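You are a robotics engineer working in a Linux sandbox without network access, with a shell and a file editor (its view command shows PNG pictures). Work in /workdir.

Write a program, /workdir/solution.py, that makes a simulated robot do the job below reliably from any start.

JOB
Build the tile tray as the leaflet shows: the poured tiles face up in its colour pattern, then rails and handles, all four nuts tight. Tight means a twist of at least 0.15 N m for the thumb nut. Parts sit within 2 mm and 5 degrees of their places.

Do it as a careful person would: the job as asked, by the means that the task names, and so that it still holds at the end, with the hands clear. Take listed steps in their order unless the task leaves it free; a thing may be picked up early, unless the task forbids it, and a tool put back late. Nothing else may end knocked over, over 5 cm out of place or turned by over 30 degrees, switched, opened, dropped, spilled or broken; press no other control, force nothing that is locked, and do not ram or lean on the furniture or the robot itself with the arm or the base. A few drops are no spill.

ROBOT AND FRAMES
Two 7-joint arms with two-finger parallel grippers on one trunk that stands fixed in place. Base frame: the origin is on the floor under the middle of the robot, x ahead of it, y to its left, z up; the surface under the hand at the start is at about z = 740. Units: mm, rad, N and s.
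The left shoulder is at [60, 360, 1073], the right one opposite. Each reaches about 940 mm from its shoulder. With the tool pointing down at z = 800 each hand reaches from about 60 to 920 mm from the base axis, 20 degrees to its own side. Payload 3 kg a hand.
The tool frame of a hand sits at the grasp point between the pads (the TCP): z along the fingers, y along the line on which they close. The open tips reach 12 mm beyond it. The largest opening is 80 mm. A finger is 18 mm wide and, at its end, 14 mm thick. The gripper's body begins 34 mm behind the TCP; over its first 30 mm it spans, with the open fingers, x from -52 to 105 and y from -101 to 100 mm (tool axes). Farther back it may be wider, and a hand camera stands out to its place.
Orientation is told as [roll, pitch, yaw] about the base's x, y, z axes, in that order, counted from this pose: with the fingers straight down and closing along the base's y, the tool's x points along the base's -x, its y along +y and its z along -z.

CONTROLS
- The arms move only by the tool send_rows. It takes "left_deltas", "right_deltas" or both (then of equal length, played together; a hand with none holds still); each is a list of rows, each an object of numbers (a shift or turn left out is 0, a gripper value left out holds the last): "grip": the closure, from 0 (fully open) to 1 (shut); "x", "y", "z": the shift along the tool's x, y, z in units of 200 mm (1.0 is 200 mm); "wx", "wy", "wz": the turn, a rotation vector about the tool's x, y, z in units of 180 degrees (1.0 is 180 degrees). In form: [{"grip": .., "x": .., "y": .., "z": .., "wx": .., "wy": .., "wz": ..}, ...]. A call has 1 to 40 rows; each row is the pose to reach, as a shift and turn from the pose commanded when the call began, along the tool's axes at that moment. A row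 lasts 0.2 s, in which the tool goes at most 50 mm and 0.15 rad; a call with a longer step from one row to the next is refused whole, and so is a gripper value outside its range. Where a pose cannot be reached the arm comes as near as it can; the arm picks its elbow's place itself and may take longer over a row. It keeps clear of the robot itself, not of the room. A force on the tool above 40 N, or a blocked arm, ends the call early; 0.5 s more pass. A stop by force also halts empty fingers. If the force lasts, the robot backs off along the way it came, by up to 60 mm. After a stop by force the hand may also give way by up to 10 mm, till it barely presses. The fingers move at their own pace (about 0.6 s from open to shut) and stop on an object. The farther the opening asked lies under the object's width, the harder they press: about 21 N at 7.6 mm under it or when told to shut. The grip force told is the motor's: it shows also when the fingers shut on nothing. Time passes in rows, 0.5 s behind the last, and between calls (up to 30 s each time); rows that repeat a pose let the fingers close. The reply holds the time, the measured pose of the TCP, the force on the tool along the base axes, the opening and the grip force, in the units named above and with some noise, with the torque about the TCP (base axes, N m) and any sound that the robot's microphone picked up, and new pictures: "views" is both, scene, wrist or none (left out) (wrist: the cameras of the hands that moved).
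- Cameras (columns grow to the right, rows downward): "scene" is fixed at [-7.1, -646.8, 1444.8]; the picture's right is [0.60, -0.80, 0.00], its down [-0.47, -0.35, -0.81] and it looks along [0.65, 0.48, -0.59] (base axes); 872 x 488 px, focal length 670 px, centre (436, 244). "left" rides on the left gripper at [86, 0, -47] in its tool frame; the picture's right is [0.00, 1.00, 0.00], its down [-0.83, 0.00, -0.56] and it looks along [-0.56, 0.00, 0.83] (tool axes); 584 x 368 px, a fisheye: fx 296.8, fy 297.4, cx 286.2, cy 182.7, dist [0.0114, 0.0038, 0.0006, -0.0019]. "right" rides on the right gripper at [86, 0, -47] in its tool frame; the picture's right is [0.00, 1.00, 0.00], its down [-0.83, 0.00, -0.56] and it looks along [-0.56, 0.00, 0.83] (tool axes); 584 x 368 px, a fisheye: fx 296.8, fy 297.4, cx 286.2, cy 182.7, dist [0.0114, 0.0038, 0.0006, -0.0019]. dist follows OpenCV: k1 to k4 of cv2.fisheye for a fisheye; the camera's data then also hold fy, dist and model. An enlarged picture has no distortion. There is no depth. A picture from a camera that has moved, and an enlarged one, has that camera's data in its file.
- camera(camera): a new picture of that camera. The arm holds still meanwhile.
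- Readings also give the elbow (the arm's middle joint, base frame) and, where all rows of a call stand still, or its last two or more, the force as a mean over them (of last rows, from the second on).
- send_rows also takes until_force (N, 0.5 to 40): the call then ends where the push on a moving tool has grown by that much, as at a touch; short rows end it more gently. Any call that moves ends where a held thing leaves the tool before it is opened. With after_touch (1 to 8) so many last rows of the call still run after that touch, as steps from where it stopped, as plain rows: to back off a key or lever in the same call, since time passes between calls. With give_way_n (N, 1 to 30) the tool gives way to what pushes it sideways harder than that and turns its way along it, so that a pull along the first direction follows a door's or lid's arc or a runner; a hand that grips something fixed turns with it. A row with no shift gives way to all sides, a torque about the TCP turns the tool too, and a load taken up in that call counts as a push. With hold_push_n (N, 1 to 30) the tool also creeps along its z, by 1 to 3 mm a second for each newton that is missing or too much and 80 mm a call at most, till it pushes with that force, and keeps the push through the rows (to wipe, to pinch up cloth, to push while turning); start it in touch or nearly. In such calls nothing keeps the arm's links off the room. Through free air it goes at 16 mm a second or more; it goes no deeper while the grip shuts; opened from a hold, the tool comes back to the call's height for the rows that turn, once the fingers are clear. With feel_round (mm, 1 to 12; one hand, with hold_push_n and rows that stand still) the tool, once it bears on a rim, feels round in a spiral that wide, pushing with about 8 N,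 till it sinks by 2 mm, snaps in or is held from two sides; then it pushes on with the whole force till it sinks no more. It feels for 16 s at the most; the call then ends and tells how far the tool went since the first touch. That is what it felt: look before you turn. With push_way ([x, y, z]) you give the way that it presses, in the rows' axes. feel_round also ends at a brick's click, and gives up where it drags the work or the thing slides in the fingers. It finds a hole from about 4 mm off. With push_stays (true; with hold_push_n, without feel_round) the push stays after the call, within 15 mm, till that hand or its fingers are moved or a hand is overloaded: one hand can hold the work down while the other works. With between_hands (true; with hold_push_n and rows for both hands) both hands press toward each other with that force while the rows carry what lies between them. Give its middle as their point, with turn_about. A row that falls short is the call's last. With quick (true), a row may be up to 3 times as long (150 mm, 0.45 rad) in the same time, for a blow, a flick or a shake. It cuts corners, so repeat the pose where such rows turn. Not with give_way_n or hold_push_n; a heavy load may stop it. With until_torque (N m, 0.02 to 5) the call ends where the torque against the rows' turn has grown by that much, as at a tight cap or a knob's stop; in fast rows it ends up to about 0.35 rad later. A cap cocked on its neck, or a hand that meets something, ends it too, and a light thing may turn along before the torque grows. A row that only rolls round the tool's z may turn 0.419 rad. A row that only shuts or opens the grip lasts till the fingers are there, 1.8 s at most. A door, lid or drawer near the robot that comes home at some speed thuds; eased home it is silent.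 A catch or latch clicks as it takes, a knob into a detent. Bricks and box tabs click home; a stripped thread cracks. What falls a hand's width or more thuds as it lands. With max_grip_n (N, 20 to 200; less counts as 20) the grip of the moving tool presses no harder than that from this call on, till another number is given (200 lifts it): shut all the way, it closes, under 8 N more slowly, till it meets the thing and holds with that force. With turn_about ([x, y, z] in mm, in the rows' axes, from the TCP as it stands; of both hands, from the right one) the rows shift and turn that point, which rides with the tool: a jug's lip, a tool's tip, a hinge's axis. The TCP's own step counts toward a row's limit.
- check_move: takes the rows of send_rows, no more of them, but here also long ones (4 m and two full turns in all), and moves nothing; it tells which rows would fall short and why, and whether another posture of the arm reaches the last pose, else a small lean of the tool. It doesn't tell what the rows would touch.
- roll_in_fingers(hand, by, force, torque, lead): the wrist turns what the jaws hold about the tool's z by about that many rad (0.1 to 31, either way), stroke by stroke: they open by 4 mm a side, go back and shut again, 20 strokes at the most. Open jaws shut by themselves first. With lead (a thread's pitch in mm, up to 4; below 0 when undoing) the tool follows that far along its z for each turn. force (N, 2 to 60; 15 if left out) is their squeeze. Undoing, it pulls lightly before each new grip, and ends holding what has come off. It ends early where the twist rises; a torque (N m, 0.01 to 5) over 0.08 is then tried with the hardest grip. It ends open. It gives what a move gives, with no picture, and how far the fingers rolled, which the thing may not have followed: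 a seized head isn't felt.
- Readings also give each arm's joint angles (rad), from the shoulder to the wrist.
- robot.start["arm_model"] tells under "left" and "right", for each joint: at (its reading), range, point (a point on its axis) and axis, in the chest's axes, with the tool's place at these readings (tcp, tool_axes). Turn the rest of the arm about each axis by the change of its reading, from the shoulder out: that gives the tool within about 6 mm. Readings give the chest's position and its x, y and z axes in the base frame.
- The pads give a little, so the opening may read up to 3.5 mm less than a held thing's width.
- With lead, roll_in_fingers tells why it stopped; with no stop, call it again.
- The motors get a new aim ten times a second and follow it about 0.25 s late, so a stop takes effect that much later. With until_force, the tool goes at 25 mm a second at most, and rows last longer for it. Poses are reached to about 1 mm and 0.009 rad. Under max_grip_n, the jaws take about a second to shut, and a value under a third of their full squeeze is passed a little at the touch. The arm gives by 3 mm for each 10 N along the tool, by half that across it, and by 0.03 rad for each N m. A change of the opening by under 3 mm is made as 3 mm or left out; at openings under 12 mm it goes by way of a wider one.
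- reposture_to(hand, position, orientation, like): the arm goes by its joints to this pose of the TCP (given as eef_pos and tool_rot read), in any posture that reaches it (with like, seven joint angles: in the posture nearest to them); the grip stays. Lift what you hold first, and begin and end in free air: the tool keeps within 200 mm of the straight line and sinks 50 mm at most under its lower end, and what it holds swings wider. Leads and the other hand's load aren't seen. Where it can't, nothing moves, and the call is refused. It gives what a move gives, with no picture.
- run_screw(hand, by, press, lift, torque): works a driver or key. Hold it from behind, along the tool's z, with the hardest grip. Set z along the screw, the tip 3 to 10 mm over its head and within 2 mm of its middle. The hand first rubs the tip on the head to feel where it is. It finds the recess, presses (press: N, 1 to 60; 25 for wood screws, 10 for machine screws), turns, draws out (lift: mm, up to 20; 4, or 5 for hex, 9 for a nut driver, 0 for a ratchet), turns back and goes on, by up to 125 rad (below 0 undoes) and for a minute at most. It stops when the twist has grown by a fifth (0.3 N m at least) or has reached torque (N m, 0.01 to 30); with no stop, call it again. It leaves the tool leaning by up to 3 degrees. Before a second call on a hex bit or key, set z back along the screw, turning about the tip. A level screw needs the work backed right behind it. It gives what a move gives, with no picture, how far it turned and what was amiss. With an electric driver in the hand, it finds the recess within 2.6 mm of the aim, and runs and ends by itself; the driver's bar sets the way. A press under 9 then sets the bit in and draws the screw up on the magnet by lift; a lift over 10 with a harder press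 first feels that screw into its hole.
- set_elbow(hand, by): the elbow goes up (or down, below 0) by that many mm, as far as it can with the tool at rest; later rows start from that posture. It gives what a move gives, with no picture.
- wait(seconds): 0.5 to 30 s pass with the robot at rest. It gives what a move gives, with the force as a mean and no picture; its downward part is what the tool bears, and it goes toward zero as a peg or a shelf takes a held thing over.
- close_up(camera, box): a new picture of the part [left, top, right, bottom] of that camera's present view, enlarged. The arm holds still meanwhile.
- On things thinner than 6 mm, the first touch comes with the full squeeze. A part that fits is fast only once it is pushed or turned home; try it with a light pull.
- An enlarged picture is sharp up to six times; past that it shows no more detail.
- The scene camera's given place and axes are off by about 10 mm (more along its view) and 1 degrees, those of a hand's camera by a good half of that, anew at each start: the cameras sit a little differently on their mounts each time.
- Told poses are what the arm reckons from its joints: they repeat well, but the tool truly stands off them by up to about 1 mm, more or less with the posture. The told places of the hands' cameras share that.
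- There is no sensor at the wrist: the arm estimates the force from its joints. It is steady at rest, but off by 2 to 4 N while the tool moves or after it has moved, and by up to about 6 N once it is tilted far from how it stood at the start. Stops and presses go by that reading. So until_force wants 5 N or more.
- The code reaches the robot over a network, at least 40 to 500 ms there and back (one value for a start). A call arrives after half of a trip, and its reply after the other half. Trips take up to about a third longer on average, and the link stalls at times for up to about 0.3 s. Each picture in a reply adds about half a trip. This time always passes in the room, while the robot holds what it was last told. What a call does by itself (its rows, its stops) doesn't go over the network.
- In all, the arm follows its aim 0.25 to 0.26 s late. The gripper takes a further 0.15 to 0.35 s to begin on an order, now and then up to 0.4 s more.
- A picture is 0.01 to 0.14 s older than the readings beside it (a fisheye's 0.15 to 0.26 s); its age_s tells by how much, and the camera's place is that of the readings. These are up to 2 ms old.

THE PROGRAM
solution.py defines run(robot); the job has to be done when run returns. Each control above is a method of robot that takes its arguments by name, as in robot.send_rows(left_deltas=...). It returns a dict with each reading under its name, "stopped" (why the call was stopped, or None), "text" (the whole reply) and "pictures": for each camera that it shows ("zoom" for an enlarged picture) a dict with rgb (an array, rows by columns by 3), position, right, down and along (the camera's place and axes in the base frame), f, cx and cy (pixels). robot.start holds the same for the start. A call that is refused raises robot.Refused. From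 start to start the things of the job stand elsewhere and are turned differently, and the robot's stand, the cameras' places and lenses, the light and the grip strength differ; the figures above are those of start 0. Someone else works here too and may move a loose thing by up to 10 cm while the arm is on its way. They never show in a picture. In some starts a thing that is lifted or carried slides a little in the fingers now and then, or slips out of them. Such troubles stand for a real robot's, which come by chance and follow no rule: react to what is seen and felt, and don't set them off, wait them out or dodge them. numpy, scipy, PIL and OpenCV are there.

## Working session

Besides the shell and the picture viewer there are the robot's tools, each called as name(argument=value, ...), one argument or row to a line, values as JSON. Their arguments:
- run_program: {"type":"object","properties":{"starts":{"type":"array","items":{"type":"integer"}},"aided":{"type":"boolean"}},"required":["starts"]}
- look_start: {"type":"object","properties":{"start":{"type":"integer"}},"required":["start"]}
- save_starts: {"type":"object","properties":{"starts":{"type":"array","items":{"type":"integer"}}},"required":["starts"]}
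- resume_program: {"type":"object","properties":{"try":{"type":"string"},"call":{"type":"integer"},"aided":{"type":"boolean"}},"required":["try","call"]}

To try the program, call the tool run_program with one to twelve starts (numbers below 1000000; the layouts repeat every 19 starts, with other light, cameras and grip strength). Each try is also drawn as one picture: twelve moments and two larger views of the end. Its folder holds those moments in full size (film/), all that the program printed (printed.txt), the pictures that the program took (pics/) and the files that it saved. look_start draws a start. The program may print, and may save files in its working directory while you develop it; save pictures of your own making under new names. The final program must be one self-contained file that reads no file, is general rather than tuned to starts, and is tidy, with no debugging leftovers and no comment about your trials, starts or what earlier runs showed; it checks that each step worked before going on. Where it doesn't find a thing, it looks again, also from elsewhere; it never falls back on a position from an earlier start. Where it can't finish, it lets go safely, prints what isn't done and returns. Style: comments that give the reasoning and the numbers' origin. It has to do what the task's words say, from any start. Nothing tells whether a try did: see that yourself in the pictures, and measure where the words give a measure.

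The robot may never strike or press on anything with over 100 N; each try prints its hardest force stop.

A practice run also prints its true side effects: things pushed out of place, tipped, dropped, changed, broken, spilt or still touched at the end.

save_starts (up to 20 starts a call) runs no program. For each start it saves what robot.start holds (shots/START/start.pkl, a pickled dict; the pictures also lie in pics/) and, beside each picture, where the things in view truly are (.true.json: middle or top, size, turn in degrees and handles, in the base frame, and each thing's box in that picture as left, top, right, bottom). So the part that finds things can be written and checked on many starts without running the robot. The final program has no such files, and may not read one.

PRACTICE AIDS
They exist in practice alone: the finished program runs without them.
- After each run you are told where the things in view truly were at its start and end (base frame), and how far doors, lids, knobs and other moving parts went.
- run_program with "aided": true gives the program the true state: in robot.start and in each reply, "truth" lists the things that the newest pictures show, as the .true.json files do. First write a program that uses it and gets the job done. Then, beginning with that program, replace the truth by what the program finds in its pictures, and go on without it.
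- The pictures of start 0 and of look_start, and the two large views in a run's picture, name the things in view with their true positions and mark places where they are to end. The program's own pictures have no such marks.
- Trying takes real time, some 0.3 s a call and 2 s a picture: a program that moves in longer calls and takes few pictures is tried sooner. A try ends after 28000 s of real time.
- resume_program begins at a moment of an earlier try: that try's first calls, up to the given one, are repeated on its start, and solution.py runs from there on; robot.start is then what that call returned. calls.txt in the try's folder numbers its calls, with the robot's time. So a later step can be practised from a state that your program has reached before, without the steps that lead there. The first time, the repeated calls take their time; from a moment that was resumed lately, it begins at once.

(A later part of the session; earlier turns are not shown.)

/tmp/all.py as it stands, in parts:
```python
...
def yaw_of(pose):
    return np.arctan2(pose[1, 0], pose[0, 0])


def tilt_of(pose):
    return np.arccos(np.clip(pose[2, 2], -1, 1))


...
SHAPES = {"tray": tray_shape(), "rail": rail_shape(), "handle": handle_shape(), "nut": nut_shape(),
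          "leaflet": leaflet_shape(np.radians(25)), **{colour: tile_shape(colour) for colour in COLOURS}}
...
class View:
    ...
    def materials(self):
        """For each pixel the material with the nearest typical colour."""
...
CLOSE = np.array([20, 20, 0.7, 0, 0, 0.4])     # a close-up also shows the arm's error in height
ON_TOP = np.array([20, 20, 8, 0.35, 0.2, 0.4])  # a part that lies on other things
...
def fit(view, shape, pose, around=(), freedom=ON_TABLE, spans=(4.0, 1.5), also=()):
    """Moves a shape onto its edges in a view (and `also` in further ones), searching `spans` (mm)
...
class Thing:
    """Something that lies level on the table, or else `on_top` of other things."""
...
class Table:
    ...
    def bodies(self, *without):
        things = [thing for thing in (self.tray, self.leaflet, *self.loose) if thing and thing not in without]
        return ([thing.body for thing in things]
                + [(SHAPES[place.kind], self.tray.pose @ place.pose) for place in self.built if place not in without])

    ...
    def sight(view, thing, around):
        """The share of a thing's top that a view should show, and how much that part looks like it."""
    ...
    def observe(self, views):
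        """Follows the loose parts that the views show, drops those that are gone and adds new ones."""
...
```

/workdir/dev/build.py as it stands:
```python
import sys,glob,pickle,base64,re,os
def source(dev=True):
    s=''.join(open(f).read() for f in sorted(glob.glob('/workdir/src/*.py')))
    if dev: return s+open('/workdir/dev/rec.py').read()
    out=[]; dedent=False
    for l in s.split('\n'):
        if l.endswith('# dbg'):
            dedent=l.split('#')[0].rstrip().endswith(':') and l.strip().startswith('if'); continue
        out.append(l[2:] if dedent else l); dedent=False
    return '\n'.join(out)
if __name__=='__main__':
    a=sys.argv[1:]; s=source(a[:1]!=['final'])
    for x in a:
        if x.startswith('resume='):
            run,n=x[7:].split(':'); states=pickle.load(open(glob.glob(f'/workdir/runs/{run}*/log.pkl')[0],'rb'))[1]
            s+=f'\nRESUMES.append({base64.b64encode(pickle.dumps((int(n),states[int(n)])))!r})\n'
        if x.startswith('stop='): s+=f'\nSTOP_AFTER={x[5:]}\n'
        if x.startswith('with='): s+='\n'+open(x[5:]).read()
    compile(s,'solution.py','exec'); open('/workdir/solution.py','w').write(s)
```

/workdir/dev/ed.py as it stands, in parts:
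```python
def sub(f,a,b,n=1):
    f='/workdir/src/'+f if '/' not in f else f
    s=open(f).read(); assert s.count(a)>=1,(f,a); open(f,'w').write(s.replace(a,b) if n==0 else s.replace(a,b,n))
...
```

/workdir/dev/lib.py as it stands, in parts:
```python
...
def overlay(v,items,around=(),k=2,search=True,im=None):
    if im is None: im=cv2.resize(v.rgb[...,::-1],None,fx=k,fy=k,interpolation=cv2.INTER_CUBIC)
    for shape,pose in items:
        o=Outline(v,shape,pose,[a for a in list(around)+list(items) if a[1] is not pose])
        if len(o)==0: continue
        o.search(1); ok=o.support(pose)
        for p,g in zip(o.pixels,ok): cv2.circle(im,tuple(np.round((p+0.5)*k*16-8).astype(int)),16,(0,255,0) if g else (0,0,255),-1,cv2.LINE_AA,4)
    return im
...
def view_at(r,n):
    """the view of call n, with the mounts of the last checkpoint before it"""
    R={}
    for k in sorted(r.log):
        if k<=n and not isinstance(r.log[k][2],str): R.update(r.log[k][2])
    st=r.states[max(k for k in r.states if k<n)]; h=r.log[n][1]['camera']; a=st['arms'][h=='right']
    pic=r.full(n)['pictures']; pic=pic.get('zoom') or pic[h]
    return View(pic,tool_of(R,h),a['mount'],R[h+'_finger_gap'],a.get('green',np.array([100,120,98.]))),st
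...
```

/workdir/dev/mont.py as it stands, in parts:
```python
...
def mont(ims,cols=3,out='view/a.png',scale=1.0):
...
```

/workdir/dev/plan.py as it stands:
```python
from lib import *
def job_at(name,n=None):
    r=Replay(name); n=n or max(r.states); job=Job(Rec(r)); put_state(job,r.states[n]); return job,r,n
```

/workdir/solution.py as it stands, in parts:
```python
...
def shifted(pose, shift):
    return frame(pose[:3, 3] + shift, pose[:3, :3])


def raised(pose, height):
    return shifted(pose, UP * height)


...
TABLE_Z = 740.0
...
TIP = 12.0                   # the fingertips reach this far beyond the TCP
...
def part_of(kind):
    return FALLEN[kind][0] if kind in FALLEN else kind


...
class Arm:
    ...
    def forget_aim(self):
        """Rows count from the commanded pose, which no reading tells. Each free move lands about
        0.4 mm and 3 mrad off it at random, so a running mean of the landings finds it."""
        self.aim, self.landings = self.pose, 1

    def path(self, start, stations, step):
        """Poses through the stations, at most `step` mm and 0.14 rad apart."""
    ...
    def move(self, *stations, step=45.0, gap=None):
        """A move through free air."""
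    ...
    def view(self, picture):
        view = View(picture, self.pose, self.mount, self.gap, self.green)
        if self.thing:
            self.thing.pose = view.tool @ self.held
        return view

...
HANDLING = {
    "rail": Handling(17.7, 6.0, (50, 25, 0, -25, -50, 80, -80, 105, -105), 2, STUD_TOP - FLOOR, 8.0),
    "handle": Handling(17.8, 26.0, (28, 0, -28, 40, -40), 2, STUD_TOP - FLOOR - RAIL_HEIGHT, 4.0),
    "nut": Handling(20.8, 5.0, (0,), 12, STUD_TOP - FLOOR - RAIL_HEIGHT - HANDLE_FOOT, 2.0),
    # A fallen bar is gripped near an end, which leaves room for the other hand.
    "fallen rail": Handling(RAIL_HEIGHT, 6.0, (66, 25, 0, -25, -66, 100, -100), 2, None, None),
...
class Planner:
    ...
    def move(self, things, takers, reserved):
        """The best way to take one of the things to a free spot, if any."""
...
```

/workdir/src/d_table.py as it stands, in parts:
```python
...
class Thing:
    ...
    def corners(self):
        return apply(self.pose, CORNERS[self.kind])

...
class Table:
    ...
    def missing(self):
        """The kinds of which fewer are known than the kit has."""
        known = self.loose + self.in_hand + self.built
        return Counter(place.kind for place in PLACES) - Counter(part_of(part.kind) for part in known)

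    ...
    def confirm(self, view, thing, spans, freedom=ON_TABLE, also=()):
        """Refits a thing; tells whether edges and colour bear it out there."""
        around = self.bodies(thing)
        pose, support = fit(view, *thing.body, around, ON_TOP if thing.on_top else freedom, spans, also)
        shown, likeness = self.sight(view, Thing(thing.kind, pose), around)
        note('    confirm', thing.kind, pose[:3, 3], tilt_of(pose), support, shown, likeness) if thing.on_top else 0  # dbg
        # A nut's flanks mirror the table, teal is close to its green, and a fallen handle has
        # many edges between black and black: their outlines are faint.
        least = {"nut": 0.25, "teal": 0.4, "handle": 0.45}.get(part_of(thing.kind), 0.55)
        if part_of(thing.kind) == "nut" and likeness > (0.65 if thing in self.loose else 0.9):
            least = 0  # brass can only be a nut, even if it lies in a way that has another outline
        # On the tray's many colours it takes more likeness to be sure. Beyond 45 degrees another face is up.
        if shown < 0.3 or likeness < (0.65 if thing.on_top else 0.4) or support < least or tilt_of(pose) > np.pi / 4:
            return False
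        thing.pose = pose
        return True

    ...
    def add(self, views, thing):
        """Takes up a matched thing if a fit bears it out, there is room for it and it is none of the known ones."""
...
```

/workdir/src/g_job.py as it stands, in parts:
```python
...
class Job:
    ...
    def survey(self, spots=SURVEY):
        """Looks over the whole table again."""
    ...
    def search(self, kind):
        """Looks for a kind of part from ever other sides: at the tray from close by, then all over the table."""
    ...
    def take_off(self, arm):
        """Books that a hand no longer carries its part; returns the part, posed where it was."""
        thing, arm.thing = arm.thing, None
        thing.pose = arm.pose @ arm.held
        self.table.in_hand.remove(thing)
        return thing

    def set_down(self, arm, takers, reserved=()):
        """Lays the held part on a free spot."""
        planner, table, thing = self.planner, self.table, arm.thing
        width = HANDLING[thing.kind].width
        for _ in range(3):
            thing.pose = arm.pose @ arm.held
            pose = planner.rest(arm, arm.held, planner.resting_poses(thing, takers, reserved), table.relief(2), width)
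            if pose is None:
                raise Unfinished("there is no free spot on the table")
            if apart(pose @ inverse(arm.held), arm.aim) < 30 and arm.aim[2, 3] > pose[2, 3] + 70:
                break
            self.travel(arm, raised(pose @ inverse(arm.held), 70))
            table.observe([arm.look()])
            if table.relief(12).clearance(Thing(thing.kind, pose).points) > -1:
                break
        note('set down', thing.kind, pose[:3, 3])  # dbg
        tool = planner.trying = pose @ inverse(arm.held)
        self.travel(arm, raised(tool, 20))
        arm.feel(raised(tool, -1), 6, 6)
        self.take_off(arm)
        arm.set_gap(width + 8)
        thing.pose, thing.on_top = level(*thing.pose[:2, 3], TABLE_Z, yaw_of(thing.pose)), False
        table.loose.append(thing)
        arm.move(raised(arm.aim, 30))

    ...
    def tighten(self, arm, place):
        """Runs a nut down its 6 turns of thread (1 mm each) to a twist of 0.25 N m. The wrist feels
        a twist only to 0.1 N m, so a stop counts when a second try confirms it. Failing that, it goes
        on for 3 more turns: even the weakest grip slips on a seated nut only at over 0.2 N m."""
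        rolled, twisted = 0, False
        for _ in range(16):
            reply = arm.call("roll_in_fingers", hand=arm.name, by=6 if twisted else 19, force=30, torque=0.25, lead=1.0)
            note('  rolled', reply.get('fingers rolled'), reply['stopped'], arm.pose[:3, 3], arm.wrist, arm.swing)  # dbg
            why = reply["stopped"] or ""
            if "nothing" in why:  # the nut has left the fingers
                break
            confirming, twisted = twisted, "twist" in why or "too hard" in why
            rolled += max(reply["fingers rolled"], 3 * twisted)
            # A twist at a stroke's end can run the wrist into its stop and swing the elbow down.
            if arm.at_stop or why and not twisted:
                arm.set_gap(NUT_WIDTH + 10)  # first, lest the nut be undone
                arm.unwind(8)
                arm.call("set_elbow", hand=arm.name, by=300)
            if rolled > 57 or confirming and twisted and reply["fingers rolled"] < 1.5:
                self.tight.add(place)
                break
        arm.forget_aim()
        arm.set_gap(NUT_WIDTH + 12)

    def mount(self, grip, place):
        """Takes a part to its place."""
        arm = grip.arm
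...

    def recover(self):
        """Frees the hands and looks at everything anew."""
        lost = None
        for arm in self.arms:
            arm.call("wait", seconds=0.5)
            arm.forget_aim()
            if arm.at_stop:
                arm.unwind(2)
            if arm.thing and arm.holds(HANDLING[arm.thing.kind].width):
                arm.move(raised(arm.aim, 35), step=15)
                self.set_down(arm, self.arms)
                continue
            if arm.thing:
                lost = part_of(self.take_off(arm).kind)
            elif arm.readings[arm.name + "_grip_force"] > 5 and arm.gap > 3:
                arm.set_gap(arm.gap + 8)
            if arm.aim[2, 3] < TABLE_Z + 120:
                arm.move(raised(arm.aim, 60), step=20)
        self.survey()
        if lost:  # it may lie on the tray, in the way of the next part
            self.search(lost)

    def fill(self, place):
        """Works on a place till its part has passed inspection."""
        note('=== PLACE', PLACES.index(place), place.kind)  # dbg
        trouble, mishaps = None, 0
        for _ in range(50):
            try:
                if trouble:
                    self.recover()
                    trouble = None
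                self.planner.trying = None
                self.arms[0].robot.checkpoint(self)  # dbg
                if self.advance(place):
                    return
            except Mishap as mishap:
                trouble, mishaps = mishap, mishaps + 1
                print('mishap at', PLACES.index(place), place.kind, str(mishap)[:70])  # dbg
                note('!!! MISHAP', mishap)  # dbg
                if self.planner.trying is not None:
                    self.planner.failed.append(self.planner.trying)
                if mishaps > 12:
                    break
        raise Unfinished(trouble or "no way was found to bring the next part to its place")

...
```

View /workdir/view/a.png

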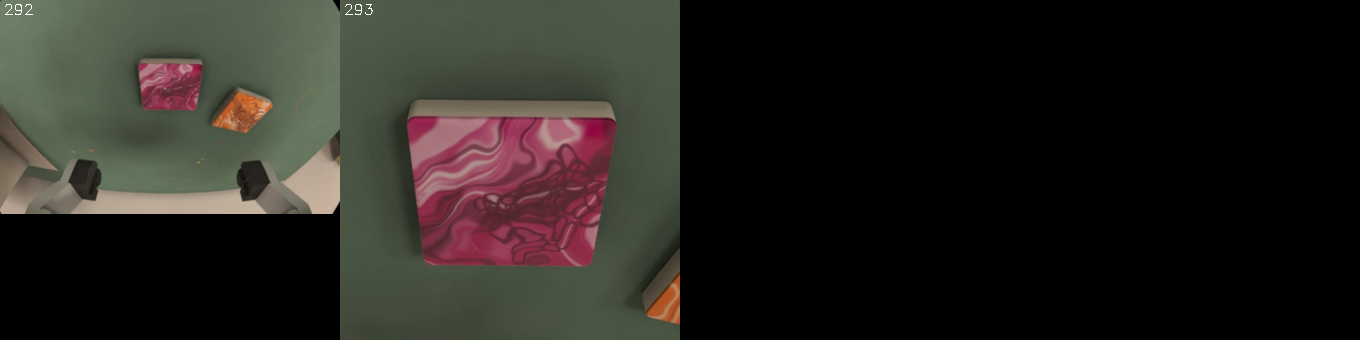

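```bash
cd /workdir && cat > /tmp/c.py <<'E'
from plan import *
job,r,n=job_at('049_start340',290)
v,st=view_at(r,293); t=job.table
th=min(t.loose,key=lambda x:np.linalg.norm(x.pose[:2,3]-(863,418)))
v0,_=view_at(r,292); t.observe([v0]); print(th.kind,th.pose[:3,3],np.degrees(yaw_of(th.pose)),th in t.loose)
ims=[]
for spans in ((3,1.5,1),(6,3,1.5,1)):
    pose,sup=fit(v,*th.body,t.bodies(th),CLOSE,spans); print(pose[:3,3],np.degrees(yaw_of(pose)),sup,t.sight(v,Thing(th.kind,pose),t.bodies(th)))
    ims.append(overlay(v,[(SHAPES[th.kind],pose)],k=1))
pose,sup=fit(v,*th.body,t.bodies(th),ON_TOP,(6,3,1.5,1)); print(pose[:3,3],tilt_of(pose),sup)
print(v.green, v.rgb[20,20], np.bincount(v.materials.ravel()))
ims.append(cv2.applyColorMap((v.materials*25).astype(np.uint8),cv2.COLORMAP_JET))
mont([cv2.resize(i,None,fx=.7,fy=.7) for i in ims],3)
E
dev/py /tmp/c.py
```

```text
magenta [863.   418.89 740.  ] -1.5831567270859415 True
[863.7  419.38 739.41] -1.4426378794786265 0.5480572597137015 (np.float64(1.0), np.float32(0.97199994))
[863.7  419.39 739.4 ] -1.4426736069230788 0.5439672801635992 (np.float64(1.0), np.float32(0.97199994))
[864.48 419.47 738.  ] 0.00244693024556917 0.9398340248962656
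[101. 116.  94.] [81 91 74] [242476    981  19768     89    364      0   1943  75435]
```

View /workdir/view/a.png

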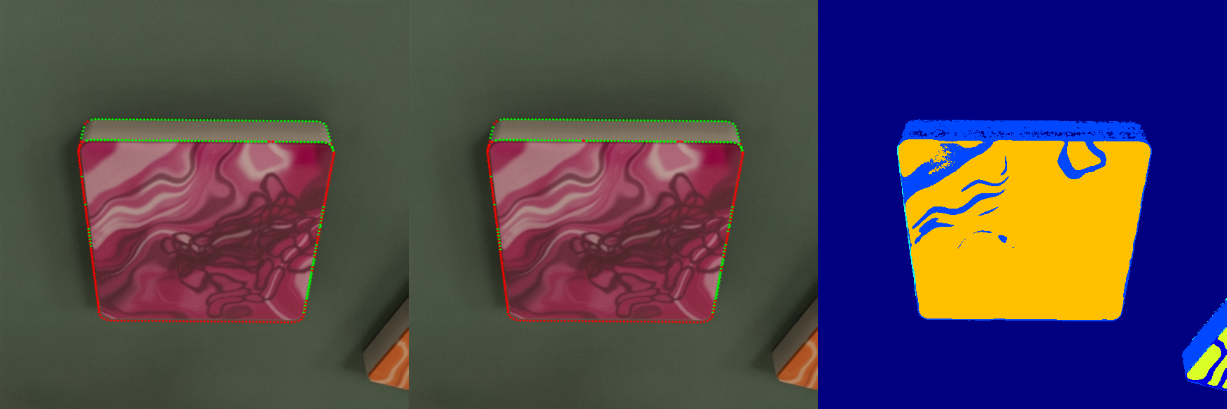

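```bash
cd /workdir && grep "^##" runs/049_start342/trace.txt | sed -n '/PLACE 16/,/PLACE 18/p' | grep -v "rolled\|checkpoint\|held\|  tray\|stud\|picked" | cut -c1-120; echo; grep "^##" runs/049_start345/trace.txt | sed -n '/PLACE 17/,/PLACE 18/p' | grep -v "rolled\|checkpoint" | cut -c1-110 | head -24
```

```text
## === PLACE 16 nut
## pick nut right [ 522.69 -147.82  740.  ] cost 0.32 lean 0.00 swing 0.20
##   part True [ 522.96 -147.04  740.04] -1.48 moved [0.27 0.78 0.04]
##   lie 0.04 0.13
## !!! MISHAP there is no room for the fingers
## survey True {}
## pick nut right [ 522.86 -430.85  740.  ] cost 0.16 lean 0.00 swing 0.01
##   part True [ 522.37 -430.34  740.02] 1.90 moved [-0.49  0.51  0.02]
##   lie 0.04 0.08
##   nut [-0.24 -0.71 -3.11] [ 2.  5. -2.]
##   seated 0.90 1.00 1.74 [-0.84  0.87  1.25] [0. 0. 0.] 0.93
## === PLACE 17 nut
## pick nut left [ 522.04 -147.03  740.04] cost 0.69 lean 0.00 swing 0.06
##   part True [ 521.97 -147.73  740.05] -0.55 moved [-0.07 -0.7   0.  ]
##   lie 0.07 0.47
## !!! MISHAP another face of the part is up
## survey True {}
## pick fallen nut left [ 521.12 -148.51  740.05] cost 0.38 lean 11.46 swing 0.18
##   part True [ 519.97 -147.42  740.04] 0.40 moved [-1.14  1.09 -0.01]
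##   lie 0.06 0.07
## !!! MISHAP another face of the part is up
## survey True {}
## pick nut left [ 522.6  -147.31  740.04] cost 0.69 lean 0.00 swing 0.16
##   part True [ 522.96 -147.14  740.04] 1.89 moved [ 0.36  0.17 -0.  ]
##   lie 0.03 0.11
##   nut [ 0.33  0.44 -2.77] [0. 0. 2.]
##   seated 0.89 0.97 0.62 [-0.18  0.46  0.39] [0. 0. 0.] 0.92
## === PLACE 18 nut

## === PLACE 17 nut
## pick nut right [ 625.17 -411.45  740.  ] cost 0.91 lean 0.00 swing 0.10
##   part True [ 625.33 -410.4   740.05] 4.87 moved [0.15 1.04 0.05]
##   lie 0.03 0.15
##   picked 0.75 [-1.23 -0.33 -0.02] [0. 0. 0.]
##   held 0.67 0.70 [-0.   -0.02 -0.16] [0. 0. 0.]
##   held 0.76 0.75 [-0.01 -0.02 -0.3 ] [0. 0. 0.]
##   tray 0.52 [643.61 -40.33 738.56] 104.10 moved 1.51
##   stud 0.82 [-0.03  0.14]
##   nut [ 0.3  -0.13  1.16] [-2. -2.  1.]
##   held 0.76 0.75 [-0.01 -0.03 -0.28] [0. 0. 0.]
##   tray 0.53 [643.73 -40.15 738.73] 104.04 moved 0.34
##   stud 0.73 [-0.01  0.12]
##   nut [-0.38 -0.1  -1.61] [ 2.  1. -5.]
##   held 0.87 0.84 [-0.04 -0.02 -0.05] [0. 0. 0.]
##   tray 0.47 [643.14 -40.88 739.85] 104.29 moved 2.05
##   stud 0.82 [0.17 0.01]
##   nut [ 0.03 -0.29  0.38] [ 2.  2. -0.]
## !!! MISHAP the part won't go into its place
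## set down nut [600. 200. 740.]
## survey True {}
## pick nut left [599.99 201.06 740.  ] cost 0.14 lean 0.00 swing 0.30
##   part True [601.17 202.27 740.05] 59.64 moved [1.18 1.21 0.05]
##   lie 0.03 0.34
```

```bash
cd /workdir && cp -r src dev/bak/src_049 && cat > /tmp/t.py <<'E'
import sys; sys.path.insert(0,'/workdir/dev')
from ed import *
sub('d_table.py','''        shown, likeness = self.sight(view, Thing(thing.kind, pose), around)
''','''        if thing.on_top:  # a view hardly shows a height, but nothing lies under the table
            sunk, ray = TABLE_Z - Thing(thing.kind, pose).corners[:, 2].min(), view.eye - pose[:3, 3]
            pose = shifted(pose, ray * max(sunk, 0) / ray[2])
        shown, likeness = self.sight(view, Thing(thing.kind, pose), around)
''')
sub('d_table.py','''            least = 0  # brass can only be a nut, even if it lies in a way that has another outline
''','''            least = 0  # brass can only be a nut, even if it lies in a way that has another outline
        if freedom is CLOSE and likeness > 0.85:
            least *= 0.6  # from close by, an error of 2 mm in the arm's height already misses half of the edges
''')
sub('g_job.py','''    def recover(self):
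        """Frees the hands and looks at everything anew."""
        lost = None
''','''    def recover(self, afresh):
        """Frees the hands and looks at everything anew; `afresh`, it first forgets the loose parts."""
''')
sub('g_job.py','''                lost = part_of(self.take_off(arm).kind)
''','''                self.take_off(arm)
''')
sub('g_job.py','''        self.survey()
        if lost:  # it may lie on the tray, in the way of the next part
            self.search(lost)
''','''        if afresh:
            self.table.loose.clear()
        self.survey()
        for kind in self.table.missing():  # a slipped part may lie on the tray, in the way of the next one
            self.search(kind)
''')
sub('g_job.py','''                    self.recover()
''','''                    self.recover(afresh=mishaps % 5 == 0)  # so much trouble hints at a misjudged part
''')
sub('g_job.py','''        rolled, twisted = 0, False
        for _ in range(16):
''','''        rolled, twisted = 0, False
        seated = TABLE_Z + place.z + HANDLING["nut"].tips + TIP  # the TCP's height on the seated nut
        for _ in range(16):
''')
sub('g_job.py','''                self.tight.add(place)
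                break
        arm.forget_aim()
''','''                self.tight.add(place)
                break
            arm.forget_aim()
            if arm.aim[2, 3] > seated + 1.5:  # the strokes carry the hand up the nut, where it grips less
                arm.move(raised(arm.aim, seated - arm.aim[2, 3]))
        arm.forget_aim()
''')
E
python3 /tmp/t.py; python3 dev/build.py final && awk 'length>120' solution.py; grep -n "recover(" dev/*.py | head; cat > /tmp/c.py <<'E'
from plan import *
job,r,n=job_at('049_start340',290)
v,st=view_at(r,293); t=job.table
th=min(t.loose,key=lambda x:np.linalg.norm(x.pose[:2,3]-(863,418)))
print(t.confirm(v,th,(3,1.5,1),CLOSE),th.pose[:3,3])
E
dev/py /tmp/c.py; python3 dev/build.py resume=049_start340:372
```

```text
dev/x11.py:15:        job.recover()
dev/x13.py:24:            print(i,m); job.recover()
True [863.7  419.39 739.41]
```

resume_program(
  try="049_start340",
  call=372,
)

```text
start 340: the program ran to its end; ended at 2260 s after 354 calls; force stops 0; side effects: none; picture: runs/050_start340/film.png
truly, at the start (base frame, mm): tray base middle [723.0, 72.0, 760.0], turned -95.0 degrees; poured tile middle [898.0, 493.0, 744.0], turned -110.0 degrees; poured tile middle [581.0, 552.0, 744.0], turned -82.0 degrees; poured tile middle [622.0, 469.0, 744.0], turned -115.0 degrees; poured tile middle [916.0, 301.0, 744.0], turned -65.0 degrees; poured tile middle [567.0, 180.0, 744.0], turned 2.0 degrees; poured tile middle [576.0, 259.0, 744.0], turned -34.0 degrees; poured tile middle [511.0, 7.0, 744.0], turned 79.0 degrees; poured tile middle [787.0, 449.0, 744.0], turned 84.0 degrees; poured tile middle [750.0, 295.0, 744.0], turned 23.0 degrees; poured tile middle [520.0, 335.0, 744.0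], turned -173.0 degrees; poured tile middle [508.0, 476.0, 744.0], turned -12.0 degrees; poured tile middle [662.0, 376.0, 744.0], turned 135.0 degrees; side rail middle [675.0, -100.0, 748.0], turned 0.0 degrees; tray handle middle [732.0, -403.0, 758.0], turned -9.0 degrees; side rail middle [616.0, -149.0, 748.0], turned -173.0 degrees
truly, at the end (base frame, mm): tray base middle [670.0, 55.0, 760.0], turned -96.0 degrees; poured tile middle [732.0, 128.0, 756.0], turned 174.0 degrees; poured tile middle [615.0, 34.0, 756.0], turned 173.0 degrees; poured tile middle [720.0, 23.0, 756.0], turned -96.0 degrees; poured tile middle [714.0, -30.0, 756.0], turned 174.0 degrees; poured tile middle [662.0, -24.0, 756.0], turned -96.0 degrees; poured tile middle [667.0, 28.0, 756.0], turned -6.0 degrees; poured tile middle [621.0, 87.0, 756.0], turned 84.0 degrees; poured tile middle [726.0, 75.0, 756.0], turned -6.0 degrees; poured tile middle [627.0, 140.0, 756.0], turned -96.0 degrees; poured tile middle [674.0, 81.0, 756.0], turned 84.0 degrees; poured tile middle [680.0, 134.0, 756.0], turned -6.0 degrees; poured tile middle [609.0, -18.0, 756.0], turned -6.0 degrees; side rail middle [763.0, 44.0, 760.0], turned -96.0 degrees; tray handle middle [657.0, -63.0, 786.0], turned -96.0 degrees; side rail middle [579.0, 66.0, 760.0], turned -97.0 degrees
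resumed 372 649.5 649.9
mishap at 10 magenta a part can't be gripped where it lies
mishap at 18 nut the part won't go into its place
```

```bash
cd /workdir; cat > dev/nuts.py <<'E'
import glob,re,sys
for f in sorted(glob.glob(f'/workdir/runs/{sys.argv[1]}*/trace.txt')):
    out=[];cur=[]
    for l in open(f):
        m=re.search(r'##   rolled\s+([\d.]+) (\S+).*\[.* ([\d.]+) *\]',l)
        if m: cur.append('%.0f%s@%.0f'%(float(m.group(1)),'' if m.group(2)=='None' else 'S' if 'twist' in l else '!',float(m.group(3))-789))
        elif cur and 'seated' in l: out.append(' '.join(cur)); cur=[]
    print(f[-13:-10],' | '.join(out))
E
python3 dev/nuts.py 050; grep "^##" runs/050_start340/trace.txt | sed -n '/PLACE 18/,/PLACE 19/p' | grep -v "rolled\|checkpoint" | cut -c1-110 | head -32; grep -h "##   nut" runs/049*/trace.txt | awk '{gsub(/[][]/," "); if ($5>-2) b++; else g++} END{print g,b}'
```

```text
340 19@4 17@-1 11@-1 5S@-1 6@-1 | 18@4 16@-2 16@-1 16@1 | 19@4 16@-1 16@1 15@4 | 18@4 16@-2 11@-3 7S@-3 6@-3
## === PLACE 18 nut
## pick nut right [ 591.27 -323.41  740.  ] cost 0.27 lean 0.00 swing 0.23
##   part True [ 592.41 -323.71  740.04] 3.36 moved [ 1.14 -0.3   0.04]
##   lie 0.07 0.10
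##   picked 0.48 [ 1.2  -0.25  0.01] [0. 0. 0.]
##   held 0.47 0.62 [ 0.   -0.06 -0.21] [0. 0. 0.]
##   held 0.97 1.00 [ 0.   -0.08 -0.27] [0. 0. 0.]
##   tray 0.60 [673.89  55.89 739.07] 82.87 moved 1.01
##   stud 0.91 [ 0.03 -0.02]
##   nut [ 0.91  0.61 -0.82] [5. 5. 3.]
##   held 0.97 0.97 [ 0.01 -0.07 -0.28] [0. 0. 0.]
##   tray 0.59 [674.04  54.92 738.71] 82.72 moved 1.37
##   stud 0.73 [0.   0.02]
##   nut [ 0.48 -0.18  0.25] [-2. -2. -1.]
##   held 0.97 1.00 [ 0.01 -0.07 -0.28] [0. 0. 0.]
##   tray 0.61 [673.45  55.64 739.48] 82.70 moved 1.22
##   stud 0.91 [-0.    0.02]
##   nut [ 0.38  0.21 -0.85] [-2. -2. -1.]
## !!! MISHAP the part won't go into its place
## set down nut [520. 200. 740.]
## survey True {}
## pick nut left [517.43 199.45 740.  ] cost 0.07 lean 0.00 swing 0.18
##   part True [519.66 200.29 739.97] 88.99 moved [ 2.23  0.84 -0.03]
##   lie -0.03 0.16
##   picked 0.69 [-0.46  0.18 -0.01] [0. 0. 0.]
##   held 0.72 0.68 [-0.02  0.01 -0.15] [0. 0. 0.]
##   held 0.95 0.92 [-0.03 -0.03  0.06] [0. 0. 0.]
##   tray 0.56 [672.68  56.68 739.36] 82.82 moved 1.61
##   stud 1.00 [-0.23 -0.19]
##   nut [-0.29 -0.13 -2.81] [ 1. -4. -2.]
##   tray 0.49 [671.69  55.03 739.61] 83.80 moved 4.33
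##   seated 0.90 0.95 0.58 [ 0.41  0.38 -0.12] [0. 0. 0.] 0.91
44 9
```

```bash
cd /workdir && cp -r src dev/bak/src_051 && python3 dev/build.py && wc -l solution.py
```

```text
2349 solution.py
```

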